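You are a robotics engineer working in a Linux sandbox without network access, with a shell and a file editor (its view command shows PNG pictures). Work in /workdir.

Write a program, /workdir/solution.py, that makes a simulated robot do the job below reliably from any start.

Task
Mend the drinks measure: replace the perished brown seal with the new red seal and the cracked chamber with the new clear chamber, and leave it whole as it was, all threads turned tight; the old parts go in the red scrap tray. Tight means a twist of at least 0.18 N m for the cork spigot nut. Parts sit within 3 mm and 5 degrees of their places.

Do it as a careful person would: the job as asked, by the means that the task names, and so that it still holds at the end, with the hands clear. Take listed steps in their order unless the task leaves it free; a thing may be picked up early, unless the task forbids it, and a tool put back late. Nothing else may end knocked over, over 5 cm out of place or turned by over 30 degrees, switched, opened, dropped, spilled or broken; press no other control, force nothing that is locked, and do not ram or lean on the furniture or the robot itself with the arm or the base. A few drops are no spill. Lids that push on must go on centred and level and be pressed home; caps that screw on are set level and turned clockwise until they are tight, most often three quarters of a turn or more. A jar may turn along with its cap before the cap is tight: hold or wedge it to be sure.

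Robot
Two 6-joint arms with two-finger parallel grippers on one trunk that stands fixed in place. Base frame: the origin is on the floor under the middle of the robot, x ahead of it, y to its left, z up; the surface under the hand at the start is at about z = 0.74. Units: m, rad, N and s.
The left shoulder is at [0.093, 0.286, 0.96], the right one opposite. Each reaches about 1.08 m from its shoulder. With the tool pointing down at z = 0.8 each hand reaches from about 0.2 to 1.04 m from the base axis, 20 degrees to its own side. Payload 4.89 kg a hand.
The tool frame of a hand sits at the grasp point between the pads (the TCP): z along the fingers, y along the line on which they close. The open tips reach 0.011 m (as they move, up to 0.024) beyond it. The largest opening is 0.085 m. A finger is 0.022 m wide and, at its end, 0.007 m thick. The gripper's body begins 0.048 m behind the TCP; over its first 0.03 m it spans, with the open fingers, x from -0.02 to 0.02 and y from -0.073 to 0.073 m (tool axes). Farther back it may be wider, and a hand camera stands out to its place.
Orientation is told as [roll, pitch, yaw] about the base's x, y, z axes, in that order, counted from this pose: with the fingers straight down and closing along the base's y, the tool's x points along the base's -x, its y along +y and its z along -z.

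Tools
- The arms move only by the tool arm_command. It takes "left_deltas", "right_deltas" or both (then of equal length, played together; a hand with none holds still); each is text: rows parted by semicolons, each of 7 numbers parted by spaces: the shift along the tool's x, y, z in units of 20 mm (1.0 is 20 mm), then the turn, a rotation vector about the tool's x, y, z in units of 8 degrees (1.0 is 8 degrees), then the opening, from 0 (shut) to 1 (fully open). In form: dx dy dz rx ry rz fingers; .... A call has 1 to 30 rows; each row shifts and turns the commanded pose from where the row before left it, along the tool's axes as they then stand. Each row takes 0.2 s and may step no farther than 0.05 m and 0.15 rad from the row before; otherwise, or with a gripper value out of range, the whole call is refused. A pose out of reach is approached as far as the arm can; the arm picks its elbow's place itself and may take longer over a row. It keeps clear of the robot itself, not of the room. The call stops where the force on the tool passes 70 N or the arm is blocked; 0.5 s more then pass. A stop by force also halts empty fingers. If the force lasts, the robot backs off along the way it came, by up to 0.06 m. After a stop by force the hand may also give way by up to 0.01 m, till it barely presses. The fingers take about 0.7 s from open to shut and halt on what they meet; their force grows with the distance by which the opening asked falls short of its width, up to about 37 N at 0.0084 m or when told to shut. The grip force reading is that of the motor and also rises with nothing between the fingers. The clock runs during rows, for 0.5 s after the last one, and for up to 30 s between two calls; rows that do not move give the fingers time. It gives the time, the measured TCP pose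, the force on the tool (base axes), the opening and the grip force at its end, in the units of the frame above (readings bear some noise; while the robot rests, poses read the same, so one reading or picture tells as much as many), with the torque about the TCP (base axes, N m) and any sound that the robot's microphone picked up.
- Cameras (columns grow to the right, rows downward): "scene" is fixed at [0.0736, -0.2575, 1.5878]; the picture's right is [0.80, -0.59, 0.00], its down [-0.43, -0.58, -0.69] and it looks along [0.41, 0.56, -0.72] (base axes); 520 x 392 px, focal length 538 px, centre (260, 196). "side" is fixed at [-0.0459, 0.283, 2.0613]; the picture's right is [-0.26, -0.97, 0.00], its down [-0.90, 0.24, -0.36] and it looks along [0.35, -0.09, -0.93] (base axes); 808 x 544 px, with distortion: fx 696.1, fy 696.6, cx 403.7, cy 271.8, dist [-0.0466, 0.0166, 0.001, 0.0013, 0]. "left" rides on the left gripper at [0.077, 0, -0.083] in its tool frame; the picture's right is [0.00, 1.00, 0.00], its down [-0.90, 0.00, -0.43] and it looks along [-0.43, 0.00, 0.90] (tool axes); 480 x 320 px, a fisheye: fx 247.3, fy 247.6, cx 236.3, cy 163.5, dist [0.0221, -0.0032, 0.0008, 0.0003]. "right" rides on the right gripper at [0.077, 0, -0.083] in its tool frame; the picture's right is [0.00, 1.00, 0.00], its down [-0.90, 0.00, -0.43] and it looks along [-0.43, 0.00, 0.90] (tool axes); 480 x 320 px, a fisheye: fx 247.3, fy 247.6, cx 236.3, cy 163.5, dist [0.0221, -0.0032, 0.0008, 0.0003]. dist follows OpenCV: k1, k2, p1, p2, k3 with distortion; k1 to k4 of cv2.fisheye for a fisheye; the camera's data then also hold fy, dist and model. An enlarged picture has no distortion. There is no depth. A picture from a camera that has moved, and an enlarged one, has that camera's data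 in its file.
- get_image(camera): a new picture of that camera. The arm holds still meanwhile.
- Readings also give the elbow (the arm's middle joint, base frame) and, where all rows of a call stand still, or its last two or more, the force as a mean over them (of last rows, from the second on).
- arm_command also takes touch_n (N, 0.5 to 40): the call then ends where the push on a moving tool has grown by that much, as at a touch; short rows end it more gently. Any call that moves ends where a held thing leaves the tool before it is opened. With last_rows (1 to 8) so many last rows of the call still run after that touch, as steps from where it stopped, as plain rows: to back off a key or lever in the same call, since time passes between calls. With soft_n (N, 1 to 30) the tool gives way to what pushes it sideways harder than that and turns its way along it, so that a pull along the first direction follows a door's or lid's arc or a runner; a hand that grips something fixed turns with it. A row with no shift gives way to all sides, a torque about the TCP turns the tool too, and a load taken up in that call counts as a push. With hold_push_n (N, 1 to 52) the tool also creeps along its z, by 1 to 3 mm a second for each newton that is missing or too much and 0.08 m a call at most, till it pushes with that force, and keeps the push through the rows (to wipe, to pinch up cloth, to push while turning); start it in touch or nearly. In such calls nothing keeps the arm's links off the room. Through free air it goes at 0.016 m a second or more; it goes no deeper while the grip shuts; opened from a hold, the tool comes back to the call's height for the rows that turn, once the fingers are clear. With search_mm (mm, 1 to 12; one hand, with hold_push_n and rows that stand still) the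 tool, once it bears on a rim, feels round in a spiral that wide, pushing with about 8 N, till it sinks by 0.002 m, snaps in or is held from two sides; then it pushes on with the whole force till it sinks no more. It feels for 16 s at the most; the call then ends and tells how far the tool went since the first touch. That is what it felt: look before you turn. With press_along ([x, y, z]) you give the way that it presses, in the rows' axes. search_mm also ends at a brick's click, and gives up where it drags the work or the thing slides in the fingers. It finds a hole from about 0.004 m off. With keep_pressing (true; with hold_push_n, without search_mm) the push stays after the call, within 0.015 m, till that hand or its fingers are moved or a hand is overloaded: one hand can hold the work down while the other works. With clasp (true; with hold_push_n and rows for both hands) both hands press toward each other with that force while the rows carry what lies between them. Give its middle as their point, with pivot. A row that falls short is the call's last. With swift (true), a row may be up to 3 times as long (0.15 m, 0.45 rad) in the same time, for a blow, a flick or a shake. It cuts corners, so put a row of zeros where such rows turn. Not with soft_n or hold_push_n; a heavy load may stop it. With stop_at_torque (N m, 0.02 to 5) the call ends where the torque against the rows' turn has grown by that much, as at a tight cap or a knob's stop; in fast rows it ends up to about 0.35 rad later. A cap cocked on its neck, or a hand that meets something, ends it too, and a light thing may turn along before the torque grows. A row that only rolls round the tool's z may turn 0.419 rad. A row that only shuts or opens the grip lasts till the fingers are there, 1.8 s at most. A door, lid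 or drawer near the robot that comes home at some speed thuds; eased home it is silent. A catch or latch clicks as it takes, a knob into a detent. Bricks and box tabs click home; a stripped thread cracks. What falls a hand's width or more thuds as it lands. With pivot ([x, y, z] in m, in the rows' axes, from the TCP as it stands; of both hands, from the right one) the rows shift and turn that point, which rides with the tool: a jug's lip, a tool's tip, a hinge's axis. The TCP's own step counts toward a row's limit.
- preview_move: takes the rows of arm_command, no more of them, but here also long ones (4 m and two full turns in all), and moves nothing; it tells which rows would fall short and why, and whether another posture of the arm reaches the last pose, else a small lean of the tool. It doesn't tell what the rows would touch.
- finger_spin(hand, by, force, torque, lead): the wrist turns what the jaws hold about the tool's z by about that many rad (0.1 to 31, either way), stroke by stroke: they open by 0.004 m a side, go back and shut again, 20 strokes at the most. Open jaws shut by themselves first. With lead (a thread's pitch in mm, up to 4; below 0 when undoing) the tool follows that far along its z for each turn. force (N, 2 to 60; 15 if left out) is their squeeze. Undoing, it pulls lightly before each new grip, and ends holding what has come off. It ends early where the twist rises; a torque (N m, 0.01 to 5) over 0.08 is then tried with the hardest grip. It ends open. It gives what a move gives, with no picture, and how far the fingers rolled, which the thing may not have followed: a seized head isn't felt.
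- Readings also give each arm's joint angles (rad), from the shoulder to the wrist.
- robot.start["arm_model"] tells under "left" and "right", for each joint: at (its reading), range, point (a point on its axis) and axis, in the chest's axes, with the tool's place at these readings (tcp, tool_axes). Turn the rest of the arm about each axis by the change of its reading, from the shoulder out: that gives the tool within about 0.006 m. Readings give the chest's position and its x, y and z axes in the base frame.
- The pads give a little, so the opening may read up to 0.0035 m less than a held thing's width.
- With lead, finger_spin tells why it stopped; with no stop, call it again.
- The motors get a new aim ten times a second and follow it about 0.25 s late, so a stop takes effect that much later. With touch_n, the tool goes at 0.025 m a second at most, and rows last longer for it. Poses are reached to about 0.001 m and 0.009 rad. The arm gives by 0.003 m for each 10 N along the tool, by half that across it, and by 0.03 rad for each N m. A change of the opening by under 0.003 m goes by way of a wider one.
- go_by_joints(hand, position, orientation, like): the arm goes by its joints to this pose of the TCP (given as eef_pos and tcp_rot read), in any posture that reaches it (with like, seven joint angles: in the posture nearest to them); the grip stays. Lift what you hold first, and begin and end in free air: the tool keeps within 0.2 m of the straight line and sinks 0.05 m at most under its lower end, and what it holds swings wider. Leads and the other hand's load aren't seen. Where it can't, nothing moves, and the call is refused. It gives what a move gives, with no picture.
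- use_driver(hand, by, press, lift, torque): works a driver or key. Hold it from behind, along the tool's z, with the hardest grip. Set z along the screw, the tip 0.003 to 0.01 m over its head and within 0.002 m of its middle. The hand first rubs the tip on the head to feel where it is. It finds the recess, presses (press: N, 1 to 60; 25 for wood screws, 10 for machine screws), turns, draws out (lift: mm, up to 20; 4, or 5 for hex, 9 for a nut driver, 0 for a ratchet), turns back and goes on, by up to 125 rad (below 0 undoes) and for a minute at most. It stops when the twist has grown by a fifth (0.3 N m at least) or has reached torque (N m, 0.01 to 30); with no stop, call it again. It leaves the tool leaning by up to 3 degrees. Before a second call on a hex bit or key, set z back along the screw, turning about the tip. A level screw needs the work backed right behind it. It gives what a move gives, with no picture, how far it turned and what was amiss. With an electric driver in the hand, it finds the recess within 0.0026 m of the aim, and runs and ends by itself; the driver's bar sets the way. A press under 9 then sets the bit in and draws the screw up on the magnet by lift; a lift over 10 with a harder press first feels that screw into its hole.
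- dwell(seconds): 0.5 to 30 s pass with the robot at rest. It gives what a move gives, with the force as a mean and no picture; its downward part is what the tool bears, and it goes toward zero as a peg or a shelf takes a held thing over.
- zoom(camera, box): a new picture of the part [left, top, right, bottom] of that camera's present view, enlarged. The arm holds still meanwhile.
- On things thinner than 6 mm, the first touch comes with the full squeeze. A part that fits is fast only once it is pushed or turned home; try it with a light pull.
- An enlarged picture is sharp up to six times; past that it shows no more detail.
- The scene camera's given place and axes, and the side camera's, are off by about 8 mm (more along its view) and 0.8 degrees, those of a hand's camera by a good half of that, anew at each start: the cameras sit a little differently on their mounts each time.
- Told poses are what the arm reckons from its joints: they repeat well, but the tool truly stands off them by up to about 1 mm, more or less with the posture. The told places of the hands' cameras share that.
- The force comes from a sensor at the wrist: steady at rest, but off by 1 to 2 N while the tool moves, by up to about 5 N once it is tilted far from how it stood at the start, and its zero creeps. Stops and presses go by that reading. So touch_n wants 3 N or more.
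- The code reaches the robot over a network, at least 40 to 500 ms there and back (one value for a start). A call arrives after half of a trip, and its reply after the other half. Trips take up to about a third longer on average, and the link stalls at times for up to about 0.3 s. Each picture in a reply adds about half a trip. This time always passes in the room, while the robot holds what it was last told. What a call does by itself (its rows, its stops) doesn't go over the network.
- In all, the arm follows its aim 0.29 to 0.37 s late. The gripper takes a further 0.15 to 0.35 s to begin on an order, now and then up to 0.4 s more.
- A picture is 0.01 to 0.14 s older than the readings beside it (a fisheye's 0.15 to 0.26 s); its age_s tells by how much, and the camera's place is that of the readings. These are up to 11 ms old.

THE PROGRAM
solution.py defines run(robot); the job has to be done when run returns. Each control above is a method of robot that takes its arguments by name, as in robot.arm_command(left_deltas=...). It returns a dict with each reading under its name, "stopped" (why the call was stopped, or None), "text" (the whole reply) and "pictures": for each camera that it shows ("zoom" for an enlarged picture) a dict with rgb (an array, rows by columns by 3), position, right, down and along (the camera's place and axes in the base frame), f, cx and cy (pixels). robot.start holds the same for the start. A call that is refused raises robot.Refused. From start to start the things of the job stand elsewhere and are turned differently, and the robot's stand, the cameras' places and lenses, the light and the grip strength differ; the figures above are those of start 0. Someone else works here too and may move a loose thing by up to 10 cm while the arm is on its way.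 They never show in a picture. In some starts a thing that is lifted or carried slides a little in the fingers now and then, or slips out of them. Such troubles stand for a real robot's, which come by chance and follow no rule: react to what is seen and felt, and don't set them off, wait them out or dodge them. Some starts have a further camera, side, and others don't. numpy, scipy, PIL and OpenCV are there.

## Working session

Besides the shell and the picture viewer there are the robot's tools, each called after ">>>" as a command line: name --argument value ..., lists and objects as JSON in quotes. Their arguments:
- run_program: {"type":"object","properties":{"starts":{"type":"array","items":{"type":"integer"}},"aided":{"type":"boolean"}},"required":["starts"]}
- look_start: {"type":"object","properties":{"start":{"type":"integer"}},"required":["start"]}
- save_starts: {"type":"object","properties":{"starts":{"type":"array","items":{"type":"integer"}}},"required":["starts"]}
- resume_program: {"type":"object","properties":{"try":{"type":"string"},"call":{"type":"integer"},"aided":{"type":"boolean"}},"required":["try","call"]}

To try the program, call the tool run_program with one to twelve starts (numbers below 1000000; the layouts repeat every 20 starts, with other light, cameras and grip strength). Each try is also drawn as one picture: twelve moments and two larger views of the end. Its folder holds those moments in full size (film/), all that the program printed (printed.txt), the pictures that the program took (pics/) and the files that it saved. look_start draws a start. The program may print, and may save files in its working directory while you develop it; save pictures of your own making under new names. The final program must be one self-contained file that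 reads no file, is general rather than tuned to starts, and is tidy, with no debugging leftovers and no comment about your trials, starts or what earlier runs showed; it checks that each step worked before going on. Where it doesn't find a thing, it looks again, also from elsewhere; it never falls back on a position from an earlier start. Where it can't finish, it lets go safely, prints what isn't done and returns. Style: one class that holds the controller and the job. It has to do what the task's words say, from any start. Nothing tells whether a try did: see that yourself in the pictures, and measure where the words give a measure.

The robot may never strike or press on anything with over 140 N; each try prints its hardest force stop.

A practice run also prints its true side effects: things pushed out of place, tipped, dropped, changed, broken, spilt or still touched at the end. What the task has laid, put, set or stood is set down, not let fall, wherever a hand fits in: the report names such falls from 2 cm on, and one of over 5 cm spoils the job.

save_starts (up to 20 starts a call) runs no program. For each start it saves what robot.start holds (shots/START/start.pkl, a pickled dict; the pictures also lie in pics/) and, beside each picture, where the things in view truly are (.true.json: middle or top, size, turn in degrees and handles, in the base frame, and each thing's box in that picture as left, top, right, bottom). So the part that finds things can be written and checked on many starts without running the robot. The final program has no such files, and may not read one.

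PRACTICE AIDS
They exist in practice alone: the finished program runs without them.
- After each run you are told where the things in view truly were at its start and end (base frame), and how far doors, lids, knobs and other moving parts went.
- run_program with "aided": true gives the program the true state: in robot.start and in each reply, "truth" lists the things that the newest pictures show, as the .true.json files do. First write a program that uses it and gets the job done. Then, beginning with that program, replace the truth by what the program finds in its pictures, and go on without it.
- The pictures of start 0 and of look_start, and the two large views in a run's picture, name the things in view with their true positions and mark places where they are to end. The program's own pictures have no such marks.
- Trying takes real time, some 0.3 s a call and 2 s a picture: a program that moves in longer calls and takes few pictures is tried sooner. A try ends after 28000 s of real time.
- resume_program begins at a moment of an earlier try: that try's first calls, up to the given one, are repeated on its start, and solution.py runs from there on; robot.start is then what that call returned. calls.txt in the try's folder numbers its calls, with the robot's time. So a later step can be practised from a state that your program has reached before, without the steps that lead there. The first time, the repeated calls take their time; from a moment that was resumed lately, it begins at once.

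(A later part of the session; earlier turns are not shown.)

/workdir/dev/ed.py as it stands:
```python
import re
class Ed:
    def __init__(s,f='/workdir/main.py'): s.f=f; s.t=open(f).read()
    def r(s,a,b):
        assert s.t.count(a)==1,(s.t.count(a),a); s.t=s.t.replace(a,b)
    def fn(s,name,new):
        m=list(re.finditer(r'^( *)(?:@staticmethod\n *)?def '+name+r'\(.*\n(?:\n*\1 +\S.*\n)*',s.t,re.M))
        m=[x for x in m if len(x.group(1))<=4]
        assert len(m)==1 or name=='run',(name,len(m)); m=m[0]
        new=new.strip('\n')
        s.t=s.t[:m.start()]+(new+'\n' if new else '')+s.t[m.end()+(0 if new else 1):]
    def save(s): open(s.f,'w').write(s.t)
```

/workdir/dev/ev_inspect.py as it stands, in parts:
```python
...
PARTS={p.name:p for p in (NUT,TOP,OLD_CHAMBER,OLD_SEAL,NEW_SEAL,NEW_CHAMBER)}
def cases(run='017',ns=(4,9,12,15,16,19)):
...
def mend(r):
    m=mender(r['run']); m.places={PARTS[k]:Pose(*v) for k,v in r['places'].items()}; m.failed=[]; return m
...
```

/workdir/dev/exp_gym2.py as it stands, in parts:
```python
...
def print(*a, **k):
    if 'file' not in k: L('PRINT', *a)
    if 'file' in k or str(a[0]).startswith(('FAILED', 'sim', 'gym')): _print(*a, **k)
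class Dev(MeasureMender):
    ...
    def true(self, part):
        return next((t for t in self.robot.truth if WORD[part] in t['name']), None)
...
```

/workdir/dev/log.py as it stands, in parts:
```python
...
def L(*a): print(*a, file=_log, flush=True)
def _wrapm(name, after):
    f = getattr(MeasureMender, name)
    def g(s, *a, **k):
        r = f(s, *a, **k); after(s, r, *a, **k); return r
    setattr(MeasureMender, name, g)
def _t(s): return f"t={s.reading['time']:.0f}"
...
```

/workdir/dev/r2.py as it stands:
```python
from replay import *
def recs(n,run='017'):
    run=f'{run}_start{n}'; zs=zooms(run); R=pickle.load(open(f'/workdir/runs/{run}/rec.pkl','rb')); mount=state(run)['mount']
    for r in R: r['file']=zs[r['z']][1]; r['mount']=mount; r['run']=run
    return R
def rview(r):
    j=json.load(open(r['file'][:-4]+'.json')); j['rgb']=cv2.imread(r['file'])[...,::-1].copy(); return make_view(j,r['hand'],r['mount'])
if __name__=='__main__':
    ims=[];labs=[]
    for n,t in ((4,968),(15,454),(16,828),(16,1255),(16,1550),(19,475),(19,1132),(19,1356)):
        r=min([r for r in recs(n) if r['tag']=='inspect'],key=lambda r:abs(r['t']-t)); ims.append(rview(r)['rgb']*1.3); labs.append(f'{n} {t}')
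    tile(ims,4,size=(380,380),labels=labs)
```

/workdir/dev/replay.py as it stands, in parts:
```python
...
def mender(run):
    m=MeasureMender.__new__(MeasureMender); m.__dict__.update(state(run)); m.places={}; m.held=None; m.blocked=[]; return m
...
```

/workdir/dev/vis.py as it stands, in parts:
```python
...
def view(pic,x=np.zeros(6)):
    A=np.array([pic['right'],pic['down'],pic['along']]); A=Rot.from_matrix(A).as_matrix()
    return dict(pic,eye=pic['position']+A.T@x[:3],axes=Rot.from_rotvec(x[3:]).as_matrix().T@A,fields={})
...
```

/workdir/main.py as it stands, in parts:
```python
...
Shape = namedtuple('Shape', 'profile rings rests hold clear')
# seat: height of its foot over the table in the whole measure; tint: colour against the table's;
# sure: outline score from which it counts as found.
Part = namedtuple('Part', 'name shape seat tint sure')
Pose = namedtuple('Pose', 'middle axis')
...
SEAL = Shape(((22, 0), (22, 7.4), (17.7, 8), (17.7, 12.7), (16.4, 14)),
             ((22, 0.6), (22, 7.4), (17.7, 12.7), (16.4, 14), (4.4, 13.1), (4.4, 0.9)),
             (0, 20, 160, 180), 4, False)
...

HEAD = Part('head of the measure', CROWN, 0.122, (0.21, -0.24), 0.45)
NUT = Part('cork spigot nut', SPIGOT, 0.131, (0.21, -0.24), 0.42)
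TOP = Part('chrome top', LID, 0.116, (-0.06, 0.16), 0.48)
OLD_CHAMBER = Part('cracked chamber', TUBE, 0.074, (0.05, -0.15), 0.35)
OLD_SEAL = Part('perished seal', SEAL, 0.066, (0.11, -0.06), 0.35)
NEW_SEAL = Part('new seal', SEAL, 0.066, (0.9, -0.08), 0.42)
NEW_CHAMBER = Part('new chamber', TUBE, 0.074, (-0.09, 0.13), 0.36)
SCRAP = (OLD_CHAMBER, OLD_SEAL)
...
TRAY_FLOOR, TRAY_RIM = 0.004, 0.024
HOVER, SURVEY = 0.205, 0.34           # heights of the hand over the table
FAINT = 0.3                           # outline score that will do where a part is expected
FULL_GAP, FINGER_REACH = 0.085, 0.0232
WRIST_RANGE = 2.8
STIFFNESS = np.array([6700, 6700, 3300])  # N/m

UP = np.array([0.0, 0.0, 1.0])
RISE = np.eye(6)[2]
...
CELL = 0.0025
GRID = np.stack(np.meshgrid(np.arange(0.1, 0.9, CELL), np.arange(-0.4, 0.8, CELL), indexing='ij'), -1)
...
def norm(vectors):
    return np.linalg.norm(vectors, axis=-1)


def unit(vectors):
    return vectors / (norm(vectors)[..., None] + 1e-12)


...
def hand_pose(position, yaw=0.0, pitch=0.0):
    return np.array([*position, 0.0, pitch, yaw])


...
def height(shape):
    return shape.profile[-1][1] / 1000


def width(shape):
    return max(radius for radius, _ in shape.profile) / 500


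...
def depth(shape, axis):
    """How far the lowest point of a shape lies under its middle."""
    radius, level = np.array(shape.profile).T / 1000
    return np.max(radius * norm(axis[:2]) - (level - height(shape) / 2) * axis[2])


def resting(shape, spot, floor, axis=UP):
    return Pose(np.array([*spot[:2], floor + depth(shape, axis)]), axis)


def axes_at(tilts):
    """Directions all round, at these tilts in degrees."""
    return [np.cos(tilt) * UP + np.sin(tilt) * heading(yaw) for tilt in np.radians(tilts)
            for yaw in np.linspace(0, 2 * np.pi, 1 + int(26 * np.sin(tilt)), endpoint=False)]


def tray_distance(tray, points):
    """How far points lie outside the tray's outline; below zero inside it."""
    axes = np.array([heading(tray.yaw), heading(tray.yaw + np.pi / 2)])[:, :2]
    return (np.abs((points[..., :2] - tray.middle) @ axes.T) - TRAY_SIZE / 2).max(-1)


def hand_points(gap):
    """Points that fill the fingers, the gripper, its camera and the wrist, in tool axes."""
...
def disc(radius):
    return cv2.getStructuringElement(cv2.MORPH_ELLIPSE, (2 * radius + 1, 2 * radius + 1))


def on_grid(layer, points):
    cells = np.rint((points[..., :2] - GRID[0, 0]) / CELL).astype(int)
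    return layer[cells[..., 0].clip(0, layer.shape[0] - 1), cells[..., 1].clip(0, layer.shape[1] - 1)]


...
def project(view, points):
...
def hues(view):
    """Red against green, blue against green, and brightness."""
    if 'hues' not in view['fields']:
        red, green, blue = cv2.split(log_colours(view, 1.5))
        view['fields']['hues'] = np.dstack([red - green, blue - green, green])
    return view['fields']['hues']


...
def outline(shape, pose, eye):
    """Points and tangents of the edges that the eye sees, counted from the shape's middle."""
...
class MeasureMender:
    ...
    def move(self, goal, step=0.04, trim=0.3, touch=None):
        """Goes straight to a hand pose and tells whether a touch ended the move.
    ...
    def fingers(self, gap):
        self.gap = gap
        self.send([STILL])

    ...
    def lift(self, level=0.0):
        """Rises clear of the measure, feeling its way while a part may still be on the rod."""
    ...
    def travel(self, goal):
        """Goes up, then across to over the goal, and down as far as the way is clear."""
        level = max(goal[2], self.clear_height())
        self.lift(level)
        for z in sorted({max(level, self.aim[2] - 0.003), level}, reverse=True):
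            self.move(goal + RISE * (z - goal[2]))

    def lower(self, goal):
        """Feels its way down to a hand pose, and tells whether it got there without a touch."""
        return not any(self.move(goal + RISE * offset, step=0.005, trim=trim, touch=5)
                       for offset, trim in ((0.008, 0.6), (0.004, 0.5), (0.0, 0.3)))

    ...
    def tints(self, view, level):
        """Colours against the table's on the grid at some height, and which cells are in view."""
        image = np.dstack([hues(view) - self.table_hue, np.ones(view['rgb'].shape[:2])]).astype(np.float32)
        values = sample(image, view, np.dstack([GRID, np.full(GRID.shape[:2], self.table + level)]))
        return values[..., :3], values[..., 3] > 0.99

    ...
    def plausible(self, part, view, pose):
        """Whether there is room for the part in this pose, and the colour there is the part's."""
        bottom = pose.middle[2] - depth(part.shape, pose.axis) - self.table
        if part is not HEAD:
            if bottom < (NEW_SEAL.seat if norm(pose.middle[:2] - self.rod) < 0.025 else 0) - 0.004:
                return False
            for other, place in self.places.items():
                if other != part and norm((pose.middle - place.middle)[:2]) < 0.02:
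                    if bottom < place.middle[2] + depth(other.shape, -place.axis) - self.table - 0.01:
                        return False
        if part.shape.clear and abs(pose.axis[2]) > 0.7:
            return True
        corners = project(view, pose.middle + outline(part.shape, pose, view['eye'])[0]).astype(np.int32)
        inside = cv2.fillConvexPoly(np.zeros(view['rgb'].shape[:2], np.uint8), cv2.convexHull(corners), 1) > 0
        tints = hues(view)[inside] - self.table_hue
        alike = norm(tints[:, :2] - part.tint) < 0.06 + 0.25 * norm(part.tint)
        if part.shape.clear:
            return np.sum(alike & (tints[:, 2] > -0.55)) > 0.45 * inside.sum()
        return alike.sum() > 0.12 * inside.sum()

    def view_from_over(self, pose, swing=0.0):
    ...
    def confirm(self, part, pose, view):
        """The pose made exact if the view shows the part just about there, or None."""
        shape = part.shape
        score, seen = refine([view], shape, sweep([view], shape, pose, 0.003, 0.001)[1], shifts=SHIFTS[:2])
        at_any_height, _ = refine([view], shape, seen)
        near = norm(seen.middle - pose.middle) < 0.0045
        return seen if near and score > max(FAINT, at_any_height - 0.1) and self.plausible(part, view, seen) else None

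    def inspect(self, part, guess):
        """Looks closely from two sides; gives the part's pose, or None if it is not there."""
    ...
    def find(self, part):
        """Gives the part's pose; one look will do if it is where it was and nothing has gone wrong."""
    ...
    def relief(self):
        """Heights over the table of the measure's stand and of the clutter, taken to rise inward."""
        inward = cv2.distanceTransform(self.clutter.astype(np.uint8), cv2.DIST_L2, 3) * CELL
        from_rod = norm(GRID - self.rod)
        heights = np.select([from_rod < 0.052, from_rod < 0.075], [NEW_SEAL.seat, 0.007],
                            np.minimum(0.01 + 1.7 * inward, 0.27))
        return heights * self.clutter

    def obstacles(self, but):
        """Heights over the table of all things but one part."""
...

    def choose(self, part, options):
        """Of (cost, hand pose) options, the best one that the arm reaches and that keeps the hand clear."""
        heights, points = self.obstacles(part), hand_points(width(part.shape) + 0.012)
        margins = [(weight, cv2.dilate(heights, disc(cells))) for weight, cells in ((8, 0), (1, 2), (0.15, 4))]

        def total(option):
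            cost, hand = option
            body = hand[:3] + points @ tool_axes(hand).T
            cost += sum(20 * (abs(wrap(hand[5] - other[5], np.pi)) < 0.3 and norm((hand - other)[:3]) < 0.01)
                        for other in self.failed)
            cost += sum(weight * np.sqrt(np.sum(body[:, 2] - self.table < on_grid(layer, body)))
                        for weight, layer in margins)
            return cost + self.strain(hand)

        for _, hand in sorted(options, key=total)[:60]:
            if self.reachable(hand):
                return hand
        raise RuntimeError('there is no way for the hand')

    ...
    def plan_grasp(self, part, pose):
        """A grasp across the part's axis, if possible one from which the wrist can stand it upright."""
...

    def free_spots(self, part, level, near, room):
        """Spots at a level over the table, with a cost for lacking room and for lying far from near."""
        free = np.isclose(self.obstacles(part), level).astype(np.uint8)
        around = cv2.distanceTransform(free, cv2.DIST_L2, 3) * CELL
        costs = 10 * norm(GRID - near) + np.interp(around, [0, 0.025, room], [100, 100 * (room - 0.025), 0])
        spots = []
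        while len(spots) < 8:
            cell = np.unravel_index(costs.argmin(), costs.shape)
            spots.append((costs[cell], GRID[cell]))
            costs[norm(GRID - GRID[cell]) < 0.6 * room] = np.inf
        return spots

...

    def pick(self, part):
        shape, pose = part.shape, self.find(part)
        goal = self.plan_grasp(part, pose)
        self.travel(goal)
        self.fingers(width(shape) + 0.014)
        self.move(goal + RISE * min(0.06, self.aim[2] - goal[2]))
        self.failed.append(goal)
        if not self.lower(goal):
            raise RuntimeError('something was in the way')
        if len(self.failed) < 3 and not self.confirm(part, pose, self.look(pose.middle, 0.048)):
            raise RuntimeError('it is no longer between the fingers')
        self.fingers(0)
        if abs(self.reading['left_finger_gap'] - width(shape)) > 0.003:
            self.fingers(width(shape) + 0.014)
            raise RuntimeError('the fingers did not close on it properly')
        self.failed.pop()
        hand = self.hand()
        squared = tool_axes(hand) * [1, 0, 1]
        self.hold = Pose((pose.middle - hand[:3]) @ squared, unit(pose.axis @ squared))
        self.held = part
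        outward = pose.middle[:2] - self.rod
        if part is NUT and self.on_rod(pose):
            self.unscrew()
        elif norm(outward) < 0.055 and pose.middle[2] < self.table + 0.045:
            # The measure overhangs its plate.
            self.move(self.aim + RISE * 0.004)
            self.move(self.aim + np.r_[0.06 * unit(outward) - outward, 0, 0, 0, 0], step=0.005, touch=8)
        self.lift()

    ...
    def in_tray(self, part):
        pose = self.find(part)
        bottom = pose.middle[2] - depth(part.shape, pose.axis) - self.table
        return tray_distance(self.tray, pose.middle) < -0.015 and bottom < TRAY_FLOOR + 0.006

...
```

```bash
cd /workdir/dev && cat ev_inspect.py && cat exp_gym2.py && cat /tmp/scen.py
```

```text
from r2 import *
import time
PARTS={p.name:p for p in (NUT,TOP,OLD_CHAMBER,OLD_SEAL,NEW_SEAL,NEW_CHAMBER)}
def cases(run='017',ns=(4,9,12,15,16,19)):
    for n in ns:
        R=recs(n,run); last=None
        for i,r in enumerate(R):
            if 'pose' in r:
                pose=Pose(*r['pose'])
                if last is not None and norm(pose.middle-last.middle)<0.002 and abs(pose.axis@last.axis)>0.99: continue
                last=pose
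                yield n,R[i-1],r,pose
def mend(r):
    m=mender(r['run']); m.places={PARTS[k]:Pose(*v) for k,v in r['places'].items()}; m.failed=[]; return m
if __name__=='__main__':
    bad=0;tot=0;t0=time.time()
    sel=sys.argv[1:] and [int(a) for a in sys.argv[1:]] or (4,9,12,15,16,19)
    for n,a,b,pose in cases(ns=sel):
        part=PARTS[b['part']]; m=mend(b); vs=[rview(a),rview(b)]; it=iter(vs)
        m.view_from_over=lambda *a: next(it)
        guess=resting(part.shape,b['point'],m.table)
        got=m.inspect(part,guess)
        ts=match(vs,part.shape,pose,np.zeros((1,6)),0.0003)[0]
        dot=got and (abs(got.axis@pose.axis) if part.shape.clear else got.axis@pose.axis)
        ok=got is not None and norm(got.middle-pose.middle)<0.002 and dot>0.99
        tot+=1;bad+=not ok
        if not ok or ts<0.5: print('ok ' if ok else 'BAD',n,round(b['t']),part.name,'z',round(pose.middle[2]-m.table,3),'tilt',np.degrees(np.arccos(pose.axis[2])).round(),'true',round(float(ts),2),got and ((got.middle-pose.middle).round(4),np.degrees(np.arccos(min(dot,1))).round()),flush=True)
    print(bad,'of',tot,round(time.time()-t0),'s')

class Proxy:
    def __init__(s, r): s.r = r; s.truth = []; s.start = r.start; s.Refused = r.Refused; s.nz = 0
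    def __getattr__(s, name):
        f = getattr(s.r, name)
        def g(**k):
            r = f(**k)
            if name == 'zoom': s.nz += 1
            if r.get('truth'): s.truth = r['truth']
            if name == 'arm_command' and ('out of reach' in r['text'] or (r['stopped'] and 'as was asked' not in r['stopped'])):
                L('   ARM', r['time'], r['stopped'], [l for l in r['text'].split('\n') if 'out of reach' in l], r['left_joint angles'])
            return r
        return g
WORD = {NUT: 'spigot', TOP: 'chrome', OLD_CHAMBER: 'cracked', OLD_SEAL: 'perished', NEW_SEAL: 'new red', NEW_CHAMBER: 'new clear'}
_print = print
def print(*a, **k):
    if 'file' not in k: L('PRINT', *a)
    if 'file' in k or str(a[0]).startswith(('FAILED', 'sim', 'gym')): _print(*a, **k)
class Dev(MeasureMender):
    forced = None
    def __init__(self, robot):
        self.rec = []
        super().__init__(Proxy(robot))
        self.rng = np.random.default_rng(int(abs(robot.start['left_eef_pos'][0]) * 1e4) + SEED)
    def true(self, part):
        return next((t for t in self.robot.truth if WORD[part] in t['name']), None)
    def look(self, point, half):
        v = super().look(point, half)
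        self.rec.append(dict(z=self.robot.nz - 1, t=self.reading['time'], hand=v['hand'], half=half, point=np.array(point),
                             truth=self.robot.truth, held=self.held and self.held.name, hold=self.hold and tuple(self.hold), places={p.name: tuple(q) for p, q in self.places.items()}))
        return v
    def check_hold(self):
        super().check_hold(); t = self.true(self.held)
        if t:
            d = (np.array(t['centre']) - self.hand()[:3]) @ tool_axes(self.hand()) - self.hold.middle
            tilt = np.degrees(np.arccos((tool_axes(self.hand()) @ self.hold.axis)[2]))
            if norm(d) > 0.0025 or abs(wrap(tilt - t['tilt'], 360)) > 5 and not (self.held.shape.clear and abs(180 - tilt - t['tilt']) < 5): L('   WRONG hold', d.round(4), 'tilt', t['tilt'], 'est', tilt.round())
    def find(self, part):
        try: pose = super().find(part)
        except LookupError:
            self.robot.get_image(camera='scene'); t = self.true(part); raise LookupError(f"lost; truly {t and (t['centre'], t['tilt'])}")
        t = self.true(part); tilt = np.degrees(np.arccos(pose.axis[2]))
        if not t or norm(pose.middle - t['centre']) > 0.003 or abs(tilt - t['tilt']) > 6 and not (part.shape.clear and abs(180 - tilt - t['tilt']) < 6):
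            L(_t(self), '   WRONG find', part.name, pose.middle, tilt.round(), t and (t['centre'], t['tilt']))
        return pose
    def plan_grasp(self, part, pose):
        if self.forced is not None and pose.axis[2] > 0.99:
            return self.choose(part, [(0, self.grasp(part, pose, y, self.forced)) for y in np.linspace(-2, 2, 21)])
        return super().plan_grasp(part, pose)
    def toss(self, part):
        mode, self.forced = self.mode, None
        belief = None
        if mode == 'topple':
            opts = {}
            for (c, spot), yaw in itertools.product(self.free_spots(part, 0.0, self.rod - [0.05, 0], 0.065), np.linspace(-2, 2, 11)):
                opts[tuple(self.placing(spot, self.table + 0.008, yaw, 1.05))] = c + self.rng.uniform(0, 2)
            goal = self.choose(part, [(c, np.array(h)) for h, c in opts.items()])
            self.travel(goal); self.move(goal)
        elif mode in ('base', 'move'):
            near = self.base + self.rng.uniform(0.2, 0.25) * heading(self.rng.uniform(-0.6, 0.3))[:2] if mode == 'base' else self.rod + self.rng.uniform(0.05, 0.2) * heading(self.rng.uniform(-3.1, 3.1))[:2]
            spots = self.free_spots(part, 0.0, near, 0.032)
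            opts = {tuple(self.placing(spot, self.table + 0.001, yaw, -self.lean())): (8 * c, spot) for (c, spot), yaw in itertools.product(spots, np.linspace(-2, 2, 17))}
            goal = self.choose(part, [(c, np.array(h)) for h, (c, _) in opts.items()])
            self.travel(goal); self.move(goal + RISE * 0.04); self.move(goal, step=0.005, touch=5)
            spot = opts[tuple(goal)][1]; belief = spot + unit(np.array([0.45, 0.15]) - spot) * self.rng.uniform(0.04, 0.1)
        else:
            spot = self.rod + self.rng.uniform(0.0, 0.13) * heading(self.rng.uniform(1.2, 4.4))[:2]
            if part in SCRAP and self.rng.random() < 0.5: spot = self.tray.middle + self.rng.uniform(-0.05, 0.05, 2)
            self.travel(hand_pose([*spot, 0], 0.0, self.rng.uniform(-0.25, 0.25) if mode == 'drop' else -0.7))
        self.places[part] = resting(part.shape, self.aim if belief is None else belief, self.table); self.held = None
        self.fingers(width(part.shape) + 0.014); self.robot.dwell(seconds=3); self.lift(); self.robot.get_image(camera='side' if 'side' in self.robot.start['pictures'] else 'scene')
        t = self.true(part); L(_t(self), 'TOSSED', part.name, mode, t and (t['centre'], t['tilt']))
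    def stand(self, part):
        if part not in SCRAP and abs(self.lean()) < 0.035 and self.places[part].middle[2] < 0.78 and self.places[part].axis[2] > 0.99: return self.put_aside(part)
        self.park(); raise RuntimeError('dev: parked for a fresh grip')
    def run(self):
        good = 0
        try:
            self.take_stock()
            self.transfer(NUT, self.put_aside); self.transfer(TOP, self.put_aside)
            self.transfer(OLD_CHAMBER, self.scrap); self.transfer(OLD_SEAL, self.scrap)
            for part in ORDER:
                if part not in self.places: continue
                self.mode = self.rng.choice([m for m in MODES if m != ('spin' if part.shape in (TUBE, SPIGOT) else 'topple')])
                self.forced = 0.4 if self.mode == 'base' else None
                try:
                    self.transfer(part, self.toss)
                    self.transfer(part, self.scrap if part in SCRAP else self.stand)
                    L(_t(self), 'RECOVERED', part.name); good += 1
                except (RuntimeError, LookupError) as e:
                    print('FAILED', _t(self), part.name, self.mode, e); self.forced = None; self.withdraw(); del self.places[part]
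        finally:
            print('gym recovered', good)
            pickle.dump(self.rec, open('rec.pkl', 'wb'))
SEED = 1
ORDER = [NUT, NEW_SEAL, NEW_CHAMBER, TOP, OLD_CHAMBER, OLD_SEAL, NUT, TOP, NEW_CHAMBER]
MODES = ['drop', 'drop', 'topple', 'spin', 'base', 'move']
```

```bash
cd /workdir/dev && cat r2.py && grep -h "WRONG\|FAILED" ../runs/022_start*/log.txt | cut -c1-200 | head -50
```

```text
from replay import *
def recs(n,run='017'):
    run=f'{run}_start{n}'; zs=zooms(run); R=pickle.load(open(f'/workdir/runs/{run}/rec.pkl','rb')); mount=state(run)['mount']
    for r in R: r['file']=zs[r['z']][1]; r['mount']=mount; r['run']=run
    return R
def rview(r):
    j=json.load(open(r['file'][:-4]+'.json')); j['rgb']=cv2.imread(r['file'])[...,::-1].copy(); return make_view(j,r['hand'],r['mount'])
if __name__=='__main__':
    ims=[];labs=[]
    for n,t in ((4,968),(15,454),(16,828),(16,1255),(16,1550),(19,475),(19,1132),(19,1356)):
        r=min([r for r in recs(n) if r['tag']=='inspect'],key=lambda r:abs(r['t']-t)); ims.append(rview(r)['rgb']*1.3); labs.append(f'{n} {t}')
    tile(ims,4,size=(380,380),labels=labs)
PRINT FAILED t=603 cork spigot nut drop the cork spigot nut could not be moved
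t=730    WRONG find new seal [0.5054 0.2694 0.7539] 139.0 ([0.51, 0.26, 0.752], 161)
   WRONG hold [ 0.002   0.     -0.0027] tilt 162 est 162.0
t=1335    WRONG find cracked chamber [0.4594 0.2087 0.8359] 0.0 ([0.461, 0.209, 0.83], 0)
t=1120    WRONG find perished seal [0.411  0.4109 0.7599] 80.0 ([0.398, 0.345, 0.751], 0)
t=1147    WRONG find perished seal [0.4228 0.412  0.7612] 90.0 ([0.398, 0.345, 0.751], 0)
t=1176    WRONG find perished seal [0.4112 0.4078 0.7599] 89.0 ([0.398, 0.345, 0.751], 0)
t=1204    WRONG find perished seal [0.3918 0.4006 0.7604] 89.0 ([0.398, 0.345, 0.751], 0)
t=1232    WRONG find perished seal [0.4092 0.4071 0.7613] 90.0 ([0.398, 0.345, 0.751], 0)
t=1252    WRONG find perished seal [0.4298 0.4144 0.7627] 89.0 ([0.398, 0.345, 0.751], 0)
t=1273    WRONG find perished seal [0.4281 0.4142 0.762 ] 89.0 ([0.398, 0.345, 0.751], 0)
PRINT FAILED t=1281 perished seal drop the perished seal could not be moved
t=1353    WRONG find cork spigot nut [0.3633 0.032  0.7569] 128.0 ([0.362, 0.034, 0.752], 102)
   WRONG hold [ 0.0018 -0.0045  0.0009] tilt 0 est 0.0
PRINT FAILED t=2012 new chamber base the new chamber could not be moved
t=452    WRONG find cork spigot nut [0.3453 0.1522 0.7625] 13.0 ([0.345, 0.153, 0.76], 0)
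   WRONG hold [ 0.002   0.0005 -0.0022] tilt 0 est 1.0
PRINT FAILED t=1421 perished seal spin the perished seal could not be moved
PRINT FAILED t=1909 new chamber drop the new chamber could not be moved
t=927    WRONG find chrome top [0.2503 0.3301 0.7468] 0.0 ([0.3, 0.169, 0.747], 0)
   WRONG hold [-0.1007 -0.1606  0.1275] tilt 0 est 0.0
   WRONG hold [-0.0472  0.0107  0.1457] tilt 0 est 0.0
t=966    WRONG find chrome top [0.3005 0.1574 0.7468] 0.0 ([0.3, 0.169, 0.747], 0)
   WRONG hold [0.0001 0.0119 0.1538] tilt 0 est 0.0
   WRONG hold [0.0006 0.012  0.1536] tilt 0 est 0.0
t=998    WRONG find chrome top [0.3    0.157  0.7468] 0.0 ([0.3, 0.169, 0.747], 0)
t=1084    WRONG find cracked chamber [0.5527 0.1294 0.7641] 0.0 ([0.383, 0.347, 0.768], 0)
   WRONG hold [0.1698 0.2172 0.1494] tilt 0 est 0.0
   WRONG hold [ 0.0022 -0.0015  0.1489] tilt 0 est 0.0
t=1203    WRONG find perished seal [0.2407 0.3649 0.7462] 0.0 ([0.33, 0.323, 0.751], 0)
   WRONG hold [-0.1443 -0.0407  0.0983] tilt 0 est 0.0
   WRONG hold [-0.0005 -0.0044  0.1491] tilt 0 est 25.0
t=1247    WRONG find perished seal [0.3316 0.3281 0.7589] 25.0 ([0.33, 0.323, 0.751], 0)
t=1314    WRONG find cork spigot nut [0.5378 0.1934 0.7603] 0.0 ([0.355, 0.099, 0.76], 0)
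   WRONG hold [ 0.1839 -0.0948  0.1522] tilt 0 est 0.0
   WRONG hold [-0.0238  0.0209  0.1547] tilt 0 est 0.0
t=1351    WRONG find cork spigot nut [0.3317 0.078  0.7599] 0.0 ([0.355, 0.099, 0.76], 0)
t=1353    WRONG find chrome top [0.3002 0.1571 0.7468] 0.0 ([0.3, 0.169, 0.747], 0)
t=1521    WRONG find chrome top [0.4614 0.1149 0.7518] 180.0 ([0.462, 0.112, 0.753], 180)
   WRONG hold [0.0995 0.0033 0.1153] tilt 180 est 180.0
   WRONG hold [-0.1182  0.0568  0.1316] tilt 180 est 71.0
t=1571    WRONG find chrome top [0.5128 0.0219 0.7474] 0.0 ([0.462, 0.112, 0.753], 180)
   WRONG hold [0.0515 0.0906 0.1466] tilt 180 est 0.0
   WRONG hold [-0.1548 -0.0412  0.148 ] tilt 180 est 0.0
t=1613    WRONG find chrome top [0.3067 0.1523 0.7461] 0.0 ([0.462, 0.112, 0.753], 180)
PRINT FAILED t=483 cork spigot nut drop the cork spigot nut could not be moved
t=541    WRONG find new seal [0.3302 0.1099 0.7554] 139.0 ([0.357, -1.132, 0.022], 90)
t=590    WRONG find new seal [0.4256 0.1067 0.7589] 68.0 ([0.357, -1.132, 0.022], 90)
t=633    WRONG find new seal [0.4229 0.1094 0.7615] 73.0 ([0.357, -1.132, 0.022], 90)
t=668    WRONG find new seal [0.4231 0.1068 0.7648] 70.0 ([0.357, -1.132, 0.022], 90)
```

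```bash
cd /workdir/dev && cat > sh1.py <<'E'
from ev_inspect import *
def share(m,part,view,pose):
    corners = project(view, pose.middle + outline(part.shape, pose, view['eye'])[0]).astype(np.int32)
    inside = cv2.fillConvexPoly(np.zeros(view['rgb'].shape[:2], np.uint8), cv2.convexHull(corners), 1) > 0
    t = hues(view)[inside] - m.table_hue
    return (norm(t[:, :2] - part.tint) < 0.06 + 0.25 * norm(part.tint)).mean(), np.median(t,0)
from collections import defaultdict
D=defaultdict(list)
for n,a,b,pose in cases():
    part=PARTS[b['part']]; m=mend(b)
    if part.shape.clear: continue
    for r in (a,b): s,med=share(m,part,rview(r),pose); D[part.name].append((round(s,2),n,round(r['t']),round(np.degrees(np.arccos(pose.axis[2]))),round(pose.middle[2]-m.table,3),med.round(2)))
for k,v in D.items():
    v.sort(key=lambda x:x[0]); print(k,len(v),'median',v[len(v)//2][0]); [print('   ',x) for x in v[:6]]
R=recs(24,'022'); m=mender('022_start24')
for t,mid,tilt in ((1120,[0.411,0.4109,0.7599],80),(1147,[0.4228,0.412,0.7612],90)):
    rs=[r for r in R if t-8<r['t']<=t+1][-2:]; vs=[rview(r) for r in rs]; it=iter(vs); m=mend(rs[0]); m.view_from_over=lambda *a: next(it)
    got=m.inspect(OLD_SEAL,resting(SEAL,rs[0]['point'],m.table)); print(got, got and [share(m,OLD_SEAL,v,got) for v in vs])
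E
python3 sh1.py
```

```text
cork spigot nut 84 median 0.57
    (np.float64(0.05), 12, 460, 180, np.float64(0.019), array([-0.05,  0.15, -0.85], dtype=float32))
    (np.float64(0.06), 12, 456, 180, np.float64(0.019), array([-0.05,  0.15, -0.82], dtype=float32))
    (np.float64(0.35), 16, 1547, 100, np.float64(0.017), array([ 0.21,  0.1 , -0.66], dtype=float32))
    (np.float64(0.37), 16, 1571, 99, np.float64(0.016), array([ 0.21,  0.11, -0.68], dtype=float32))
    (np.float64(0.39), 4, 414, 101, np.float64(0.013), array([ 0.01,  0.01, -0.61], dtype=float32))
    (np.float64(0.39), 16, 1550, 100, np.float64(0.017), array([ 0.2 ,  0.1 , -0.56], dtype=float32))
chrome top 38 median 0.93
    (np.float64(0.26), 16, 720, 59, np.float64(0.02), array([-0.02,  0.05, -0.05], dtype=float32))
    (np.float64(0.5), 16, 716, 59, np.float64(0.02), array([-0.02,  0.07, -0.03], dtype=float32))
    (np.float64(0.89), 19, 690, 26, np.float64(0.014), array([-0.05,  0.15,  0.09], dtype=float32))
    (np.float64(0.91), 15, 746, 0, np.float64(0.007), array([-0.04,  0.15,  0.54], dtype=float32))
    (np.float64(0.91), 15, 787, 180, np.float64(0.006), array([-0.08,  0.2 ,  0.59], dtype=float32))
    (np.float64(0.91), 15, 790, 180, np.float64(0.006), array([-0.05,  0.15, -0.23], dtype=float32))
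new seal 34 median 0.94
    (np.float64(0.93), 4, 675, 0, np.float64(0.008), array([ 0.82, -0.04, -0.68], dtype=float32))
    (np.float64(0.93), 4, 678, 0, np.float64(0.008), array([ 0.85, -0.06, -0.91], dtype=float32))
    (np.float64(0.93), 12, 874, 0, np.float64(0.007), array([ 0.86, -0.05, -0.7 ], dtype=float32))
    (np.float64(0.93), 12, 966, 0, np.float64(0.008), array([ 0.87, -0.06, -0.62], dtype=float32))
    (np.float64(0.93), 12, 970, 0, np.float64(0.008), array([ 0.88, -0.07, -0.59], dtype=float32))
    (np.float64(0.93), 15, 900, 0, np.float64(0.007), array([ 0.85, -0.06, -0.59], dtype=float32))
perished seal 34 median 0.91
    (np.float64(0.78), 19, 1132, 164, np.float64(0.011), array([ 0.1 , -0.05, -0.54], dtype=float32))
    (np.float64(0.85), 16, 1174, 0, np.float64(0.011), array([ 0.12, -0.05, -0.57], dtype=float32))
    (np.float64(0.87), 19, 1089, 0, np.float64(0.012), array([ 0.11, -0.05, -0.64], dtype=float32))
    (np.float64(0.88), 4, 886, 0, np.float64(0.012), array([ 0.11, -0.05, -0.57], dtype=float32))
    (np.float64(0.89), 9, 831, 0, np.float64(0.011), array([ 0.11, -0.05, -0.58], dtype=float32))
    (np.float64(0.89), 12, 1110, 0, np.float64(0.012), array([ 0.11, -0.05, -0.61], dtype=float32))
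Pose(middle=array([0.411 , 0.4109, 0.7599]), axis=array([ 0.3294, -0.9278,  0.1752])) [(np.float64(0.19315068493150686), array([ 0.3359,  0.0116, -1.0691], dtype=float32)), (np.float64(0.0938529088913282), array([ 0.0267, -0.0003, -0.9411], dtype=float32))]
Pose(middle=array([0.4251, 0.4131, 0.7601]), axis=array([-0.3454,  0.9384,  0.0102])) [(np.float64(0.14355544121430408), array([ 0.6074,  0.0772, -0.9855], dtype=float32)), (np.float64(0.1460124164278892), array([ 0.6968,  0.0496, -1.0452], dtype=float32))]
```

```bash
cd /workdir && grep -h "PRINT" runs/022_start*/log.txt | sed 's/^PRINT [a-z ]*: //' | cut -c1-90 | sort | uniq -c | sort -rn; grep "ARM" runs/022_start*/log.txt | grep -v "left the tool" | cut -c6-170 | head -30; grep -h "FAILED" runs/022_start*/log.txt
```

```text
     55 something was in the way
     27 dev: parked for a fresh grip
     20 it is no longer between the fingers
      7 there is no way for the hand
      4 it slipped out of the fingers
      3 the arm was stopped (stopped in row 7 (left hand): the arm was blocked; the commanded pose
      3 PRINT gym recovered 7
      2 the fingers did not close on it properly
      2 the arm fell short
      2 PRINT gym recovered 9
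      1 the arm was stopped (stopped in row 7 (left hand): the arm was blocked (forearm on somethi
      1 the arm was stopped (stopped in row 4 (left hand): the arm was blocked; the commanded pose
      1 the arm was stopped (stopped in row 3 (left hand): the arm was blocked; the commanded pose
      1 the arm was stopped (stopped in row 2 (left hand): the arm was blocked; the commanded pose
      1 the arm was stopped (stopped in row 14 (left hand): the arm was blocked (forearm on someth
      1 the arm was stopped (stopped in row 13 (left hand): the arm was blocked (forearm on someth
      1 the arm was stopped (stopped in row 12 (left hand): the arm was blocked (forearm on someth
      1 something was under it
      1 PRINT sim 2046.1 real 2931 cpu 218
      1 PRINT sim 1922.9 real 2744 cpu 227
      1 PRINT sim 1912.9 real 2690 cpu 248
      1 PRINT sim 1810.8 real 2736 cpu 336
      1 PRINT sim 1782.4 real 2619 cpu 218
      1 PRINT sim 1559.1 real 2353 cpu 213
      1 PRINT gym recovered 5
      1 PRINT FAILED t=796 new seal drop lost; truly ([0.357, -1.132, 0.022], 90)
      1 PRINT FAILED t=603 cork spigot nut drop the cork spigot nut could not be moved
      1 PRINT FAILED t=483 cork spigot nut drop the cork spigot nut could not be moved
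      1 PRINT FAILED t=2012 new chamber base the new chamber could not be moved
      1 PRINT FAILED t=1909 new chamber drop the new chamber could not be moved
      1 PRINT FAILED t=1700 chrome top drop the chrome top could not be moved
      1 PRINT FAILED t=1421 perished seal spin the perished seal could not be moved
      1 PRINT FAILED t=1281 perished seal drop the perished seal could not be moved
022_start24/log.txt:   ARM 1238.5 stopped in row 7 (left hand): the arm was blocked (forearm on something outside); the commanded pose is now the measured one [] [-0
022_start24/log.txt:   ARM 1258.8 stopped in row 14 (left hand): the arm was blocked (forearm on something outside); the commanded pose is now the measured one [] [-
022_start24/log.txt:   ARM 1259.9 stopped in row 2 (left hand): the arm was blocked; the commanded pose is now the measured one [] [-0.705, -0.38, 0.0, 2.442, 2.004,
022_start24/log.txt:   ARM 1280.8 stopped in row 13 (left hand): the arm was blocked (forearm on something outside); the commanded pose is now the measured one [] [-
022_start24/log.txt:   ARM 1680.9 stopped in row 12 (left hand): the arm was blocked (forearm on something outside); the commanded pose is now the measured one [] [-
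022_start32/log.txt:   ARM 1141.3 None ["left hand out of reach, approached as far as the arm can: row 13 (row 13: the arm would meet the robot's body; short by 0.00
022_start32/log.txt:   ARM 1185.7 None ["left hand out of reach, approached as far as the arm can: row 6 (row 6: the arm would meet the robot's body; short by 0.028 
022_start32/log.txt:   ARM 1384.6 stopped in row 7 (left hand): the arm was blocked; the commanded pose is now the measured one [] [-0.281, 0.244, 0.0, 1.78, 1.475, 
022_start32/log.txt:   ARM 1385.8 stopped in row 3 (left hand): the arm was blocked; the commanded pose is now the measured one [] [-0.281, 0.218, 0.0, 1.74, 1.412, 
022_start32/log.txt:   ARM 1403.5 stopped in row 7 (left hand): the arm was blocked; the commanded pose is now the measured one [] [-0.281, 0.246, 0.0, 1.777, 1.471,
022_start32/log.txt:   ARM 1421.4 stopped in row 7 (left hand): the arm was blocked; the commanded pose is now the measured one [] [-0.278, 0.255, 0.0, 1.768, 1.459,
022_start32/log.txt:   ARM 1422.8 stopped in row 4 (left hand): the arm was blocked; the commanded pose is now the measured one [] [-0.279, 0.197, 0.0, 1.682, 1.328,
PRINT FAILED t=603 cork spigot nut drop the cork spigot nut could not be moved
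PRINT FAILED t=1281 perished seal drop the perished seal could not be moved
PRINT FAILED t=2012 new chamber base the new chamber could not be moved
PRINT FAILED t=1421 perished seal spin the perished seal could not be moved
PRINT FAILED t=1909 new chamber drop the new chamber could not be moved
PRINT FAILED t=483 cork spigot nut drop the cork spigot nut could not be moved
PRINT FAILED t=796 new seal drop lost; truly ([0.357, -1.132, 0.022], 90)
PRINT FAILED t=1700 chrome top drop the chrome top could not be moved
```

```bash
cd /workdir && grep -B1 "no longer between" runs/022_start*/log.txt | grep confirm | cut -c15-130; echo; grep -B3 "blocked; the comm" runs/022_start32/log.txt | grep -v ARM | cut -c1-170 | head -20
```

```text
21/log.txt-t=746 confirm new seal [0.5054 0.2694 0.7539] -> None score 0.46
21/log.txt-t=820 confirm new seal [0.3045 0.1556 0.7463] -> None score 0.39
21/log.txt-t=1351 confirm cracked chamber [0.4594 0.2087 0.8359] -> None score 0.5
21/log.txt-t=1681 confirm chrome top [0.4451 0.0789 0.7627] -> None score 0.67
21/log.txt-t=1706 confirm chrome top [0.4454 0.0789 0.7622] -> None score 0.66
24/log.txt-t=621 confirm new seal [0.3531 0.1614 0.7463] -> None score 0.07
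24/log.txt-t=771 confirm new chamber [ 0.3362 -0.0275  0.7622] -> None score 0.51
24/log.txt-t=1370 confirm cork spigot nut [0.3633 0.032  0.7569] -> None score 0.36
24/log.txt-t=1554 confirm chrome top [0.3801 0.211  0.7476] -> None score 0.45
26/log.txt-t=819 confirm chrome top [0.32   0.1256 0.746 ] -> None score 0.76
26/log.txt-t=839 confirm chrome top [0.3197 0.1257 0.7458] -> None score 0.75
26/log.txt-t=1082 confirm perished seal [0.5621 0.3342 0.7455] -> None score 0.63
26/log.txt-t=1328 confirm chrome top [0.542  0.3059 0.7462] -> None score 0.64
26/log.txt-t=1354 confirm chrome top [0.5421 0.3059 0.7452] -> None score 0.21
33/log.txt-t=444 confirm cork spigot nut [0.4072 0.0928 0.7518] -> None score 0.57
33/log.txt-t=469 confirm cork spigot nut [0.4077 0.0924 0.7515] -> None score 0.43
36/log.txt-t=903 confirm new chamber [0.481  0.0794 0.762 ] -> None score 0.22
36/log.txt-t=926 confirm new chamber [0.4811 0.0798 0.7619] -> None score 0.18
36/log.txt-t=1334 confirm perished seal [0.4292 0.1225 0.7721] -> None score 0.19
36/log.txt-t=1360 confirm perished seal [0.4296 0.1262 0.7683] -> None score 0.17

t=1371 tray Tray(middle=array([0.4425, 0.3525]), yaw=np.float64(0.2792526803190927))
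t=1379 inspect perished seal [0.5039 0.368  0.7618] -> (array([0.5042, 0.368 , 0.7614]), array([ 0.8107,  0.2286, -0.539 ])) score 0.63
t=1379 choose [0.5094 0.3725 0.774  0.     0.6981 0.6   ] 120
PRINT perished seal: the arm was stopped (stopped in row 7 (left hand): the arm was blocked; the commanded pose is now the measured one)
PRINT perished seal: the arm was stopped (stopped in row 3 (left hand): the arm was blocked; the commanded pose is now the measured one)
t=1390 tray Tray(middle=array([0.4425, 0.3525]), yaw=np.float64(0.2792526803190927))
t=1398 inspect perished seal [0.5042 0.368  0.7614] -> (array([0.5039, 0.368 , 0.7623]), array([ 0.8114,  0.2307, -0.537 ])) score 0.64
t=1398 choose [0.5098 0.373  0.774  0.     0.7854 0.6   ] 120
PRINT perished seal: the arm was stopped (stopped in row 7 (left hand): the arm was blocked; the commanded pose is now the measured one)
t=1408 tray Tray(middle=array([0.4425, 0.3525]), yaw=np.float64(0.2792526803190927))
t=1416 inspect perished seal [0.5039 0.368  0.7623] -> (array([0.5042, 0.3679, 0.7618]), array([ 0.813 ,  0.2293, -0.5352])) score 0.63
t=1416 choose [0.5101 0.3729 0.7735 0.     0.7854 0.6   ] 120
PRINT perished seal: the arm was stopped (stopped in row 7 (left hand): the arm was blocked; the commanded pose is now the measured one)
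PRINT FAILED t=1421 perished seal spin the perished seal could not be moved
PRINT withdrawing: the arm was stopped (stopped in row 4 (left hand): the arm was blocked; the commanded pose is now the measured one)
```

```bash
cd /workdir && python3 - <<'E'
import sys; sys.path.insert(0,'dev')
from ed import Ed
e=Ed()
e.r('''# seat: height of its foot over the table in the whole measure; tint: colour against the table's;
# sure: outline score from which it counts as found.
Part = namedtuple('Part', 'name shape seat tint sure')''','''# seat: height of its foot over the table in the whole measure; tint: colour against the table's;
# share: how much of it shows that colour at least; sure: outline score from which it counts as found.
Part = namedtuple('Part', 'name shape seat tint share sure')''')
e.r('''(0.21, -0.24), 0.45)''','''(0.21, -0.24), 0.12, 0.45)''')
e.r('''(0.21, -0.24), 0.42)''','''(0.21, -0.24), 0.12, 0.42)''')
e.r('''(-0.06, 0.16), 0.48)''','''(-0.06, 0.16), 0.15, 0.48)''')
e.r('''(0.05, -0.15), 0.35)''','''(0.05, -0.15), 0.45, 0.35)''')
e.r('''(0.11, -0.06), 0.35)''','''(0.11, -0.06), 0.4, 0.35)''')
e.r('''(0.9, -0.08), 0.42)''','''(0.9, -0.08), 0.4, 0.42)''')
e.r('''(-0.09, 0.13), 0.36)''','''(-0.09, 0.13), 0.45, 0.36)''')
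e.r('''        alike = norm(tints[:, :2] - part.tint) < 0.06 + 0.25 * norm(part.tint)
        if part.shape.clear:
            return np.sum(alike & (tints[:, 2] > -0.55)) > 0.45 * inside.sum()
        return alike.sum() > 0.12 * inside.sum()
''','''        cork_hidden = part is NUT and pose.axis[2] < -0.9
        tint = TOP.tint if cork_hidden else part.tint
        alike = norm(tints[:, :2] - tint) < 0.06 + 0.25 * norm(tint)
        if part.shape.clear:
            alike &= tints[:, 2] > -0.55
        return alike.sum() > part.share * inside.sum()
''')
e.r('''        near = norm(seen.middle - pose.middle) < 0.0045
        return seen if near and score > max(FAINT, at_any_height - 0.1) and self.plausible(part, view, seen) else None
''','''        there = norm(seen.middle - pose.middle) < 0.0045 and score > max(FAINT, at_any_height - 0.1)
        return seen if there and (score > STRIKING or self.plausible(part, view, seen)) else None
''')
e.r('''FAINT = 0.3                           # outline score that will do where a part is expected
''','''FAINT, STRIKING = 0.3, 0.55           # outline scores: enough where a part is expected, beyond doubt
''')
e.r('''    def choose(self, part, options):
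        """Of (cost, hand pose) options, the best one that the arm reaches and that keeps the hand clear."""
        heights, points = self.obstacles(part), hand_points(width(part.shape) + 0.012)
''','''    def choose(self, part, options, shut=False):
        """Of (cost, hand pose) options, the best one that the arm reaches and that keeps the hand clear."""
        heights, points = self.obstacles(part), hand_points(0 if shut else width(part.shape) + 0.012)
''')
e.r('''    def free_spots(self, part, level, near, room):
        """Spots at a level over the table, with a cost for lacking room and for lying far from near."""
        free = np.isclose(self.obstacles(part), level).astype(np.uint8)
        around = cv2.distanceTransform(free, cv2.DIST_L2, 3) * CELL
''','''    def free_spots(self, part, level, near, room):
        """Spots at a level over the table, with a cost for lacking room and for lying far from near."""
        around = inset(np.isclose(self.obstacles(part), level))
''')
e.r('''        inward = cv2.distanceTransform(self.clutter.astype(np.uint8), cv2.DIST_L2, 3) * CELL
        from_rod''','''        from_rod''')
e.r('''np.minimum(0.01 + 1.7 * inward, 0.27))''','''np.minimum(0.01 + 1.7 * inset(self.clutter), 0.27))''')
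e.r('''def on_grid(layer, points):''','''def inset(region):
    """How far each cell of the grid lies inside a region."""
    return cv2.distanceTransform(region.astype(np.uint8), cv2.DIST_L2, 3) * CELL


def on_grid(layer, points):''')
e.r('''    def pick(self, part):
        shape, pose = part.shape, self.find(part)
        goal = self.plan_grasp(part, pose)
        self.travel(goal)
        self.fingers(width(shape) + 0.014)
        self.move(goal + RISE * min(0.06, self.aim[2] - goal[2]))
        self.failed.append(goal)
        if not self.lower(goal):
            raise RuntimeError('something was in the way')
''','''    def approach(self, goal, gap):
        """Comes down to a hand pose with the fingers at a gap; it counts as failed until told otherwise."""
        self.failed.append(goal)
        self.travel(goal)
        self.fingers(gap)
        self.move(goal + RISE * min(0.06, self.aim[2] - goal[2]))
        if not self.lower(goal):
            raise RuntimeError('something was in the way')

    def nudge(self, part, pose):
        """Pushes a part that is hemmed in, with shut fingers, to where it has more room."""
        shape, options = part.shape, {}
        bottom = pose.middle[2] - depth(shape, pose.axis)
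        floor = self.table + TRAY_FLOOR * (tray_distance(self.tray, pose.middle) < 0)
        room = inset(self.obstacles(part) < max(bottom, floor) - self.table + 0.003)
        for way in axes_at([90]):
            behind = pose.middle - way * (np.hypot(width(shape), height(shape)) / 2 + 0.01)
            ahead = on_grid(room, pose.middle + np.outer(np.linspace(0, NUDGE, 6), way))
            for yaw in np.linspace(-2, 2, 11):
                hand = hand_pose([*behind[:2], max(floor + 0.01, bottom + 0.004) + FINGER_REACH], yaw)
                options[tuple(hand)] = -1000 * np.minimum(ahead, 0.04).mean(), way
        start = self.choose(part, [(cost, np.array(hand)) for hand, (cost, _) in options.items()], shut=True)
        push = options[tuple(start)][1] * NUDGE
        self.approach(start, 0)
        self.move(start + np.r_[1.3 * push, 0, 0, 0], step=0.005, touch=4)
        self.places[part] = resting(shape, pose.middle + 0.7 * (self.aim - start)[:3], floor, pose.axis)
        self.lift()

    def pick(self, part):
        shape, pose = part.shape, self.find(part)
        if len(self.failed) % 3 == 2 and pose.middle[2] < self.table + 0.05:
            self.nudge(part, pose)
            pose = self.find(part)
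        self.approach(self.plan_grasp(part, pose), width(shape) + 0.014)
''')
e.r('''WRIST_RANGE = 2.8
''','''WRIST_RANGE = 2.8
NUDGE = 0.05
''')
e.save()
E
grep -n "self.failed" main.py
```

```text
340:        self.failed = []                  # hand poses at which the present step has failed
602:        if part in self.places and not self.failed:
744:                        for other in self.failed)
817:        self.failed.append(goal)
845:        if len(self.failed) % 3 == 2 and pose.middle[2] < self.table + 0.05:
849:        if len(self.failed) < 3 and not self.confirm(part, pose, self.look(pose.middle, 0.048)):
855:        self.failed.pop()
890:        if early > 0.005 and not self.failed:
891:            self.failed.append(goal)
1026:        self.failed = []
```

```bash
cd /workdir && python3 - <<'E'
import sys; sys.path.insert(0,'dev')
from ed import Ed
e=Ed()
e.r('''        floor = self.table + TRAY_FLOOR * (tray_distance(self.tray, pose.middle) < 0)
        room = inset(self.obstacles(part) < max(bottom, floor) - self.table + 0.003)
''','''        inside = tray_distance(self.tray, pose.middle) < 0
        floor = self.table + TRAY_FLOOR * inside
        room = inset((self.obstacles(part) < 0.008) & ((tray_distance(self.tray, GRID) < 0) == inside))
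''')
e.r('''                return hand
        raise RuntimeError('there is no way for the hand')''','''                return hand
        self.failed.append(self.aim)
        raise RuntimeError('there is no way for the hand')''')
e.r('''        for _ in range(8):
            try:
                if self.held:''','''        for _ in range(12):
            try:
                if self.held:''')
e.r('''        raise RuntimeError(f'the {part.name} could not be moved')''','''        if self.held or part not in SCRAP or not self.in_tray(part):
            raise RuntimeError(f'the {part.name} could not be moved')''')
e.save()
E
cat > dev/exp_jam.py <<'E'

_wrapm('nudge', lambda s, r, part, pose: L(_t(s), 'NUDGED', part.name, pose.middle, '->', s.places[part].middle))
class Dev(Dev):
    def jam(self, part):
        pose = self.find(part)
        if pose.middle[2] > self.table + 0.04: return
        others = [p.middle[:2] for q, p in self.places.items() if q != part and p.middle[2] < self.table + 0.04 and tray_distance(self.tray, p.middle) > 0]
        targets = sorted(others + [self.rod, self.tray.middle], key=lambda t: norm(t - pose.middle[:2]) + self.rng.uniform(0, 0.06))
        heights = self.obstacles(part)
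        for t in targets:
            way = np.r_[unit(t - pose.middle[:2]), 0]
            ds = np.arange(0, 0.2, 0.0025); hit = on_grid(cv2.dilate(heights, disc(6)), pose.middle + np.outer(ds, way)) > 0.008
            if not hit.any(): continue
            d = ds[hit.argmax()]
            r = np.hypot(width(part.shape), height(part.shape)) / 2 + 0.01
            behind = pose.middle - way * r
            if on_grid(cv2.dilate(heights, disc(8)), behind) > 0.008: continue
            try:
                start = self.choose(part, [(0, hand_pose([*behind[:2], self.table + 0.01 + FINGER_REACH], y)) for y in np.linspace(-2, 2, 11)], shut=True)
                self.approach(start, 0); self.move(start + np.r_[way * (d + 0.004), 0, 0, 0], step=0.005, touch=3)
                self.places[part] = Pose(pose.middle + way * d, pose.axis); self.move(self.aim - np.r_[way * 0.004, 0, 0, 0]); self.lift()
            except RuntimeError as e: L('jam failed', e); self.lift()
            self.failed = []
            self.robot.get_image(camera='side' if 'side' in self.robot.start['pictures'] else 'scene')
            t = self.true(part); L(_t(self), 'JAMMED', part.name, t and (t['centre'], t['tilt']))
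            return
    def toss(self, part):
        super().toss(part)
        try: self.jam(part)
        except RuntimeError as e: L('jam failed', e)
E
cat > /tmp/scen.py <<'E'
SEED = 2
ORDER = [NUT, NEW_CHAMBER, NEW_SEAL, NUT, TOP, OLD_CHAMBER, NUT, NEW_CHAMBER, OLD_SEAL]
MODES = ['drop', 'topple', 'topple', 'topple', 'spin', 'spin']
E
cat main.py dev/log.py dev/exp_gym2.py dev/exp_jam.py /tmp/scen.py > solution.py && python3 -c "import solution" && rm -f log.txt
```

```text
(no output)
```

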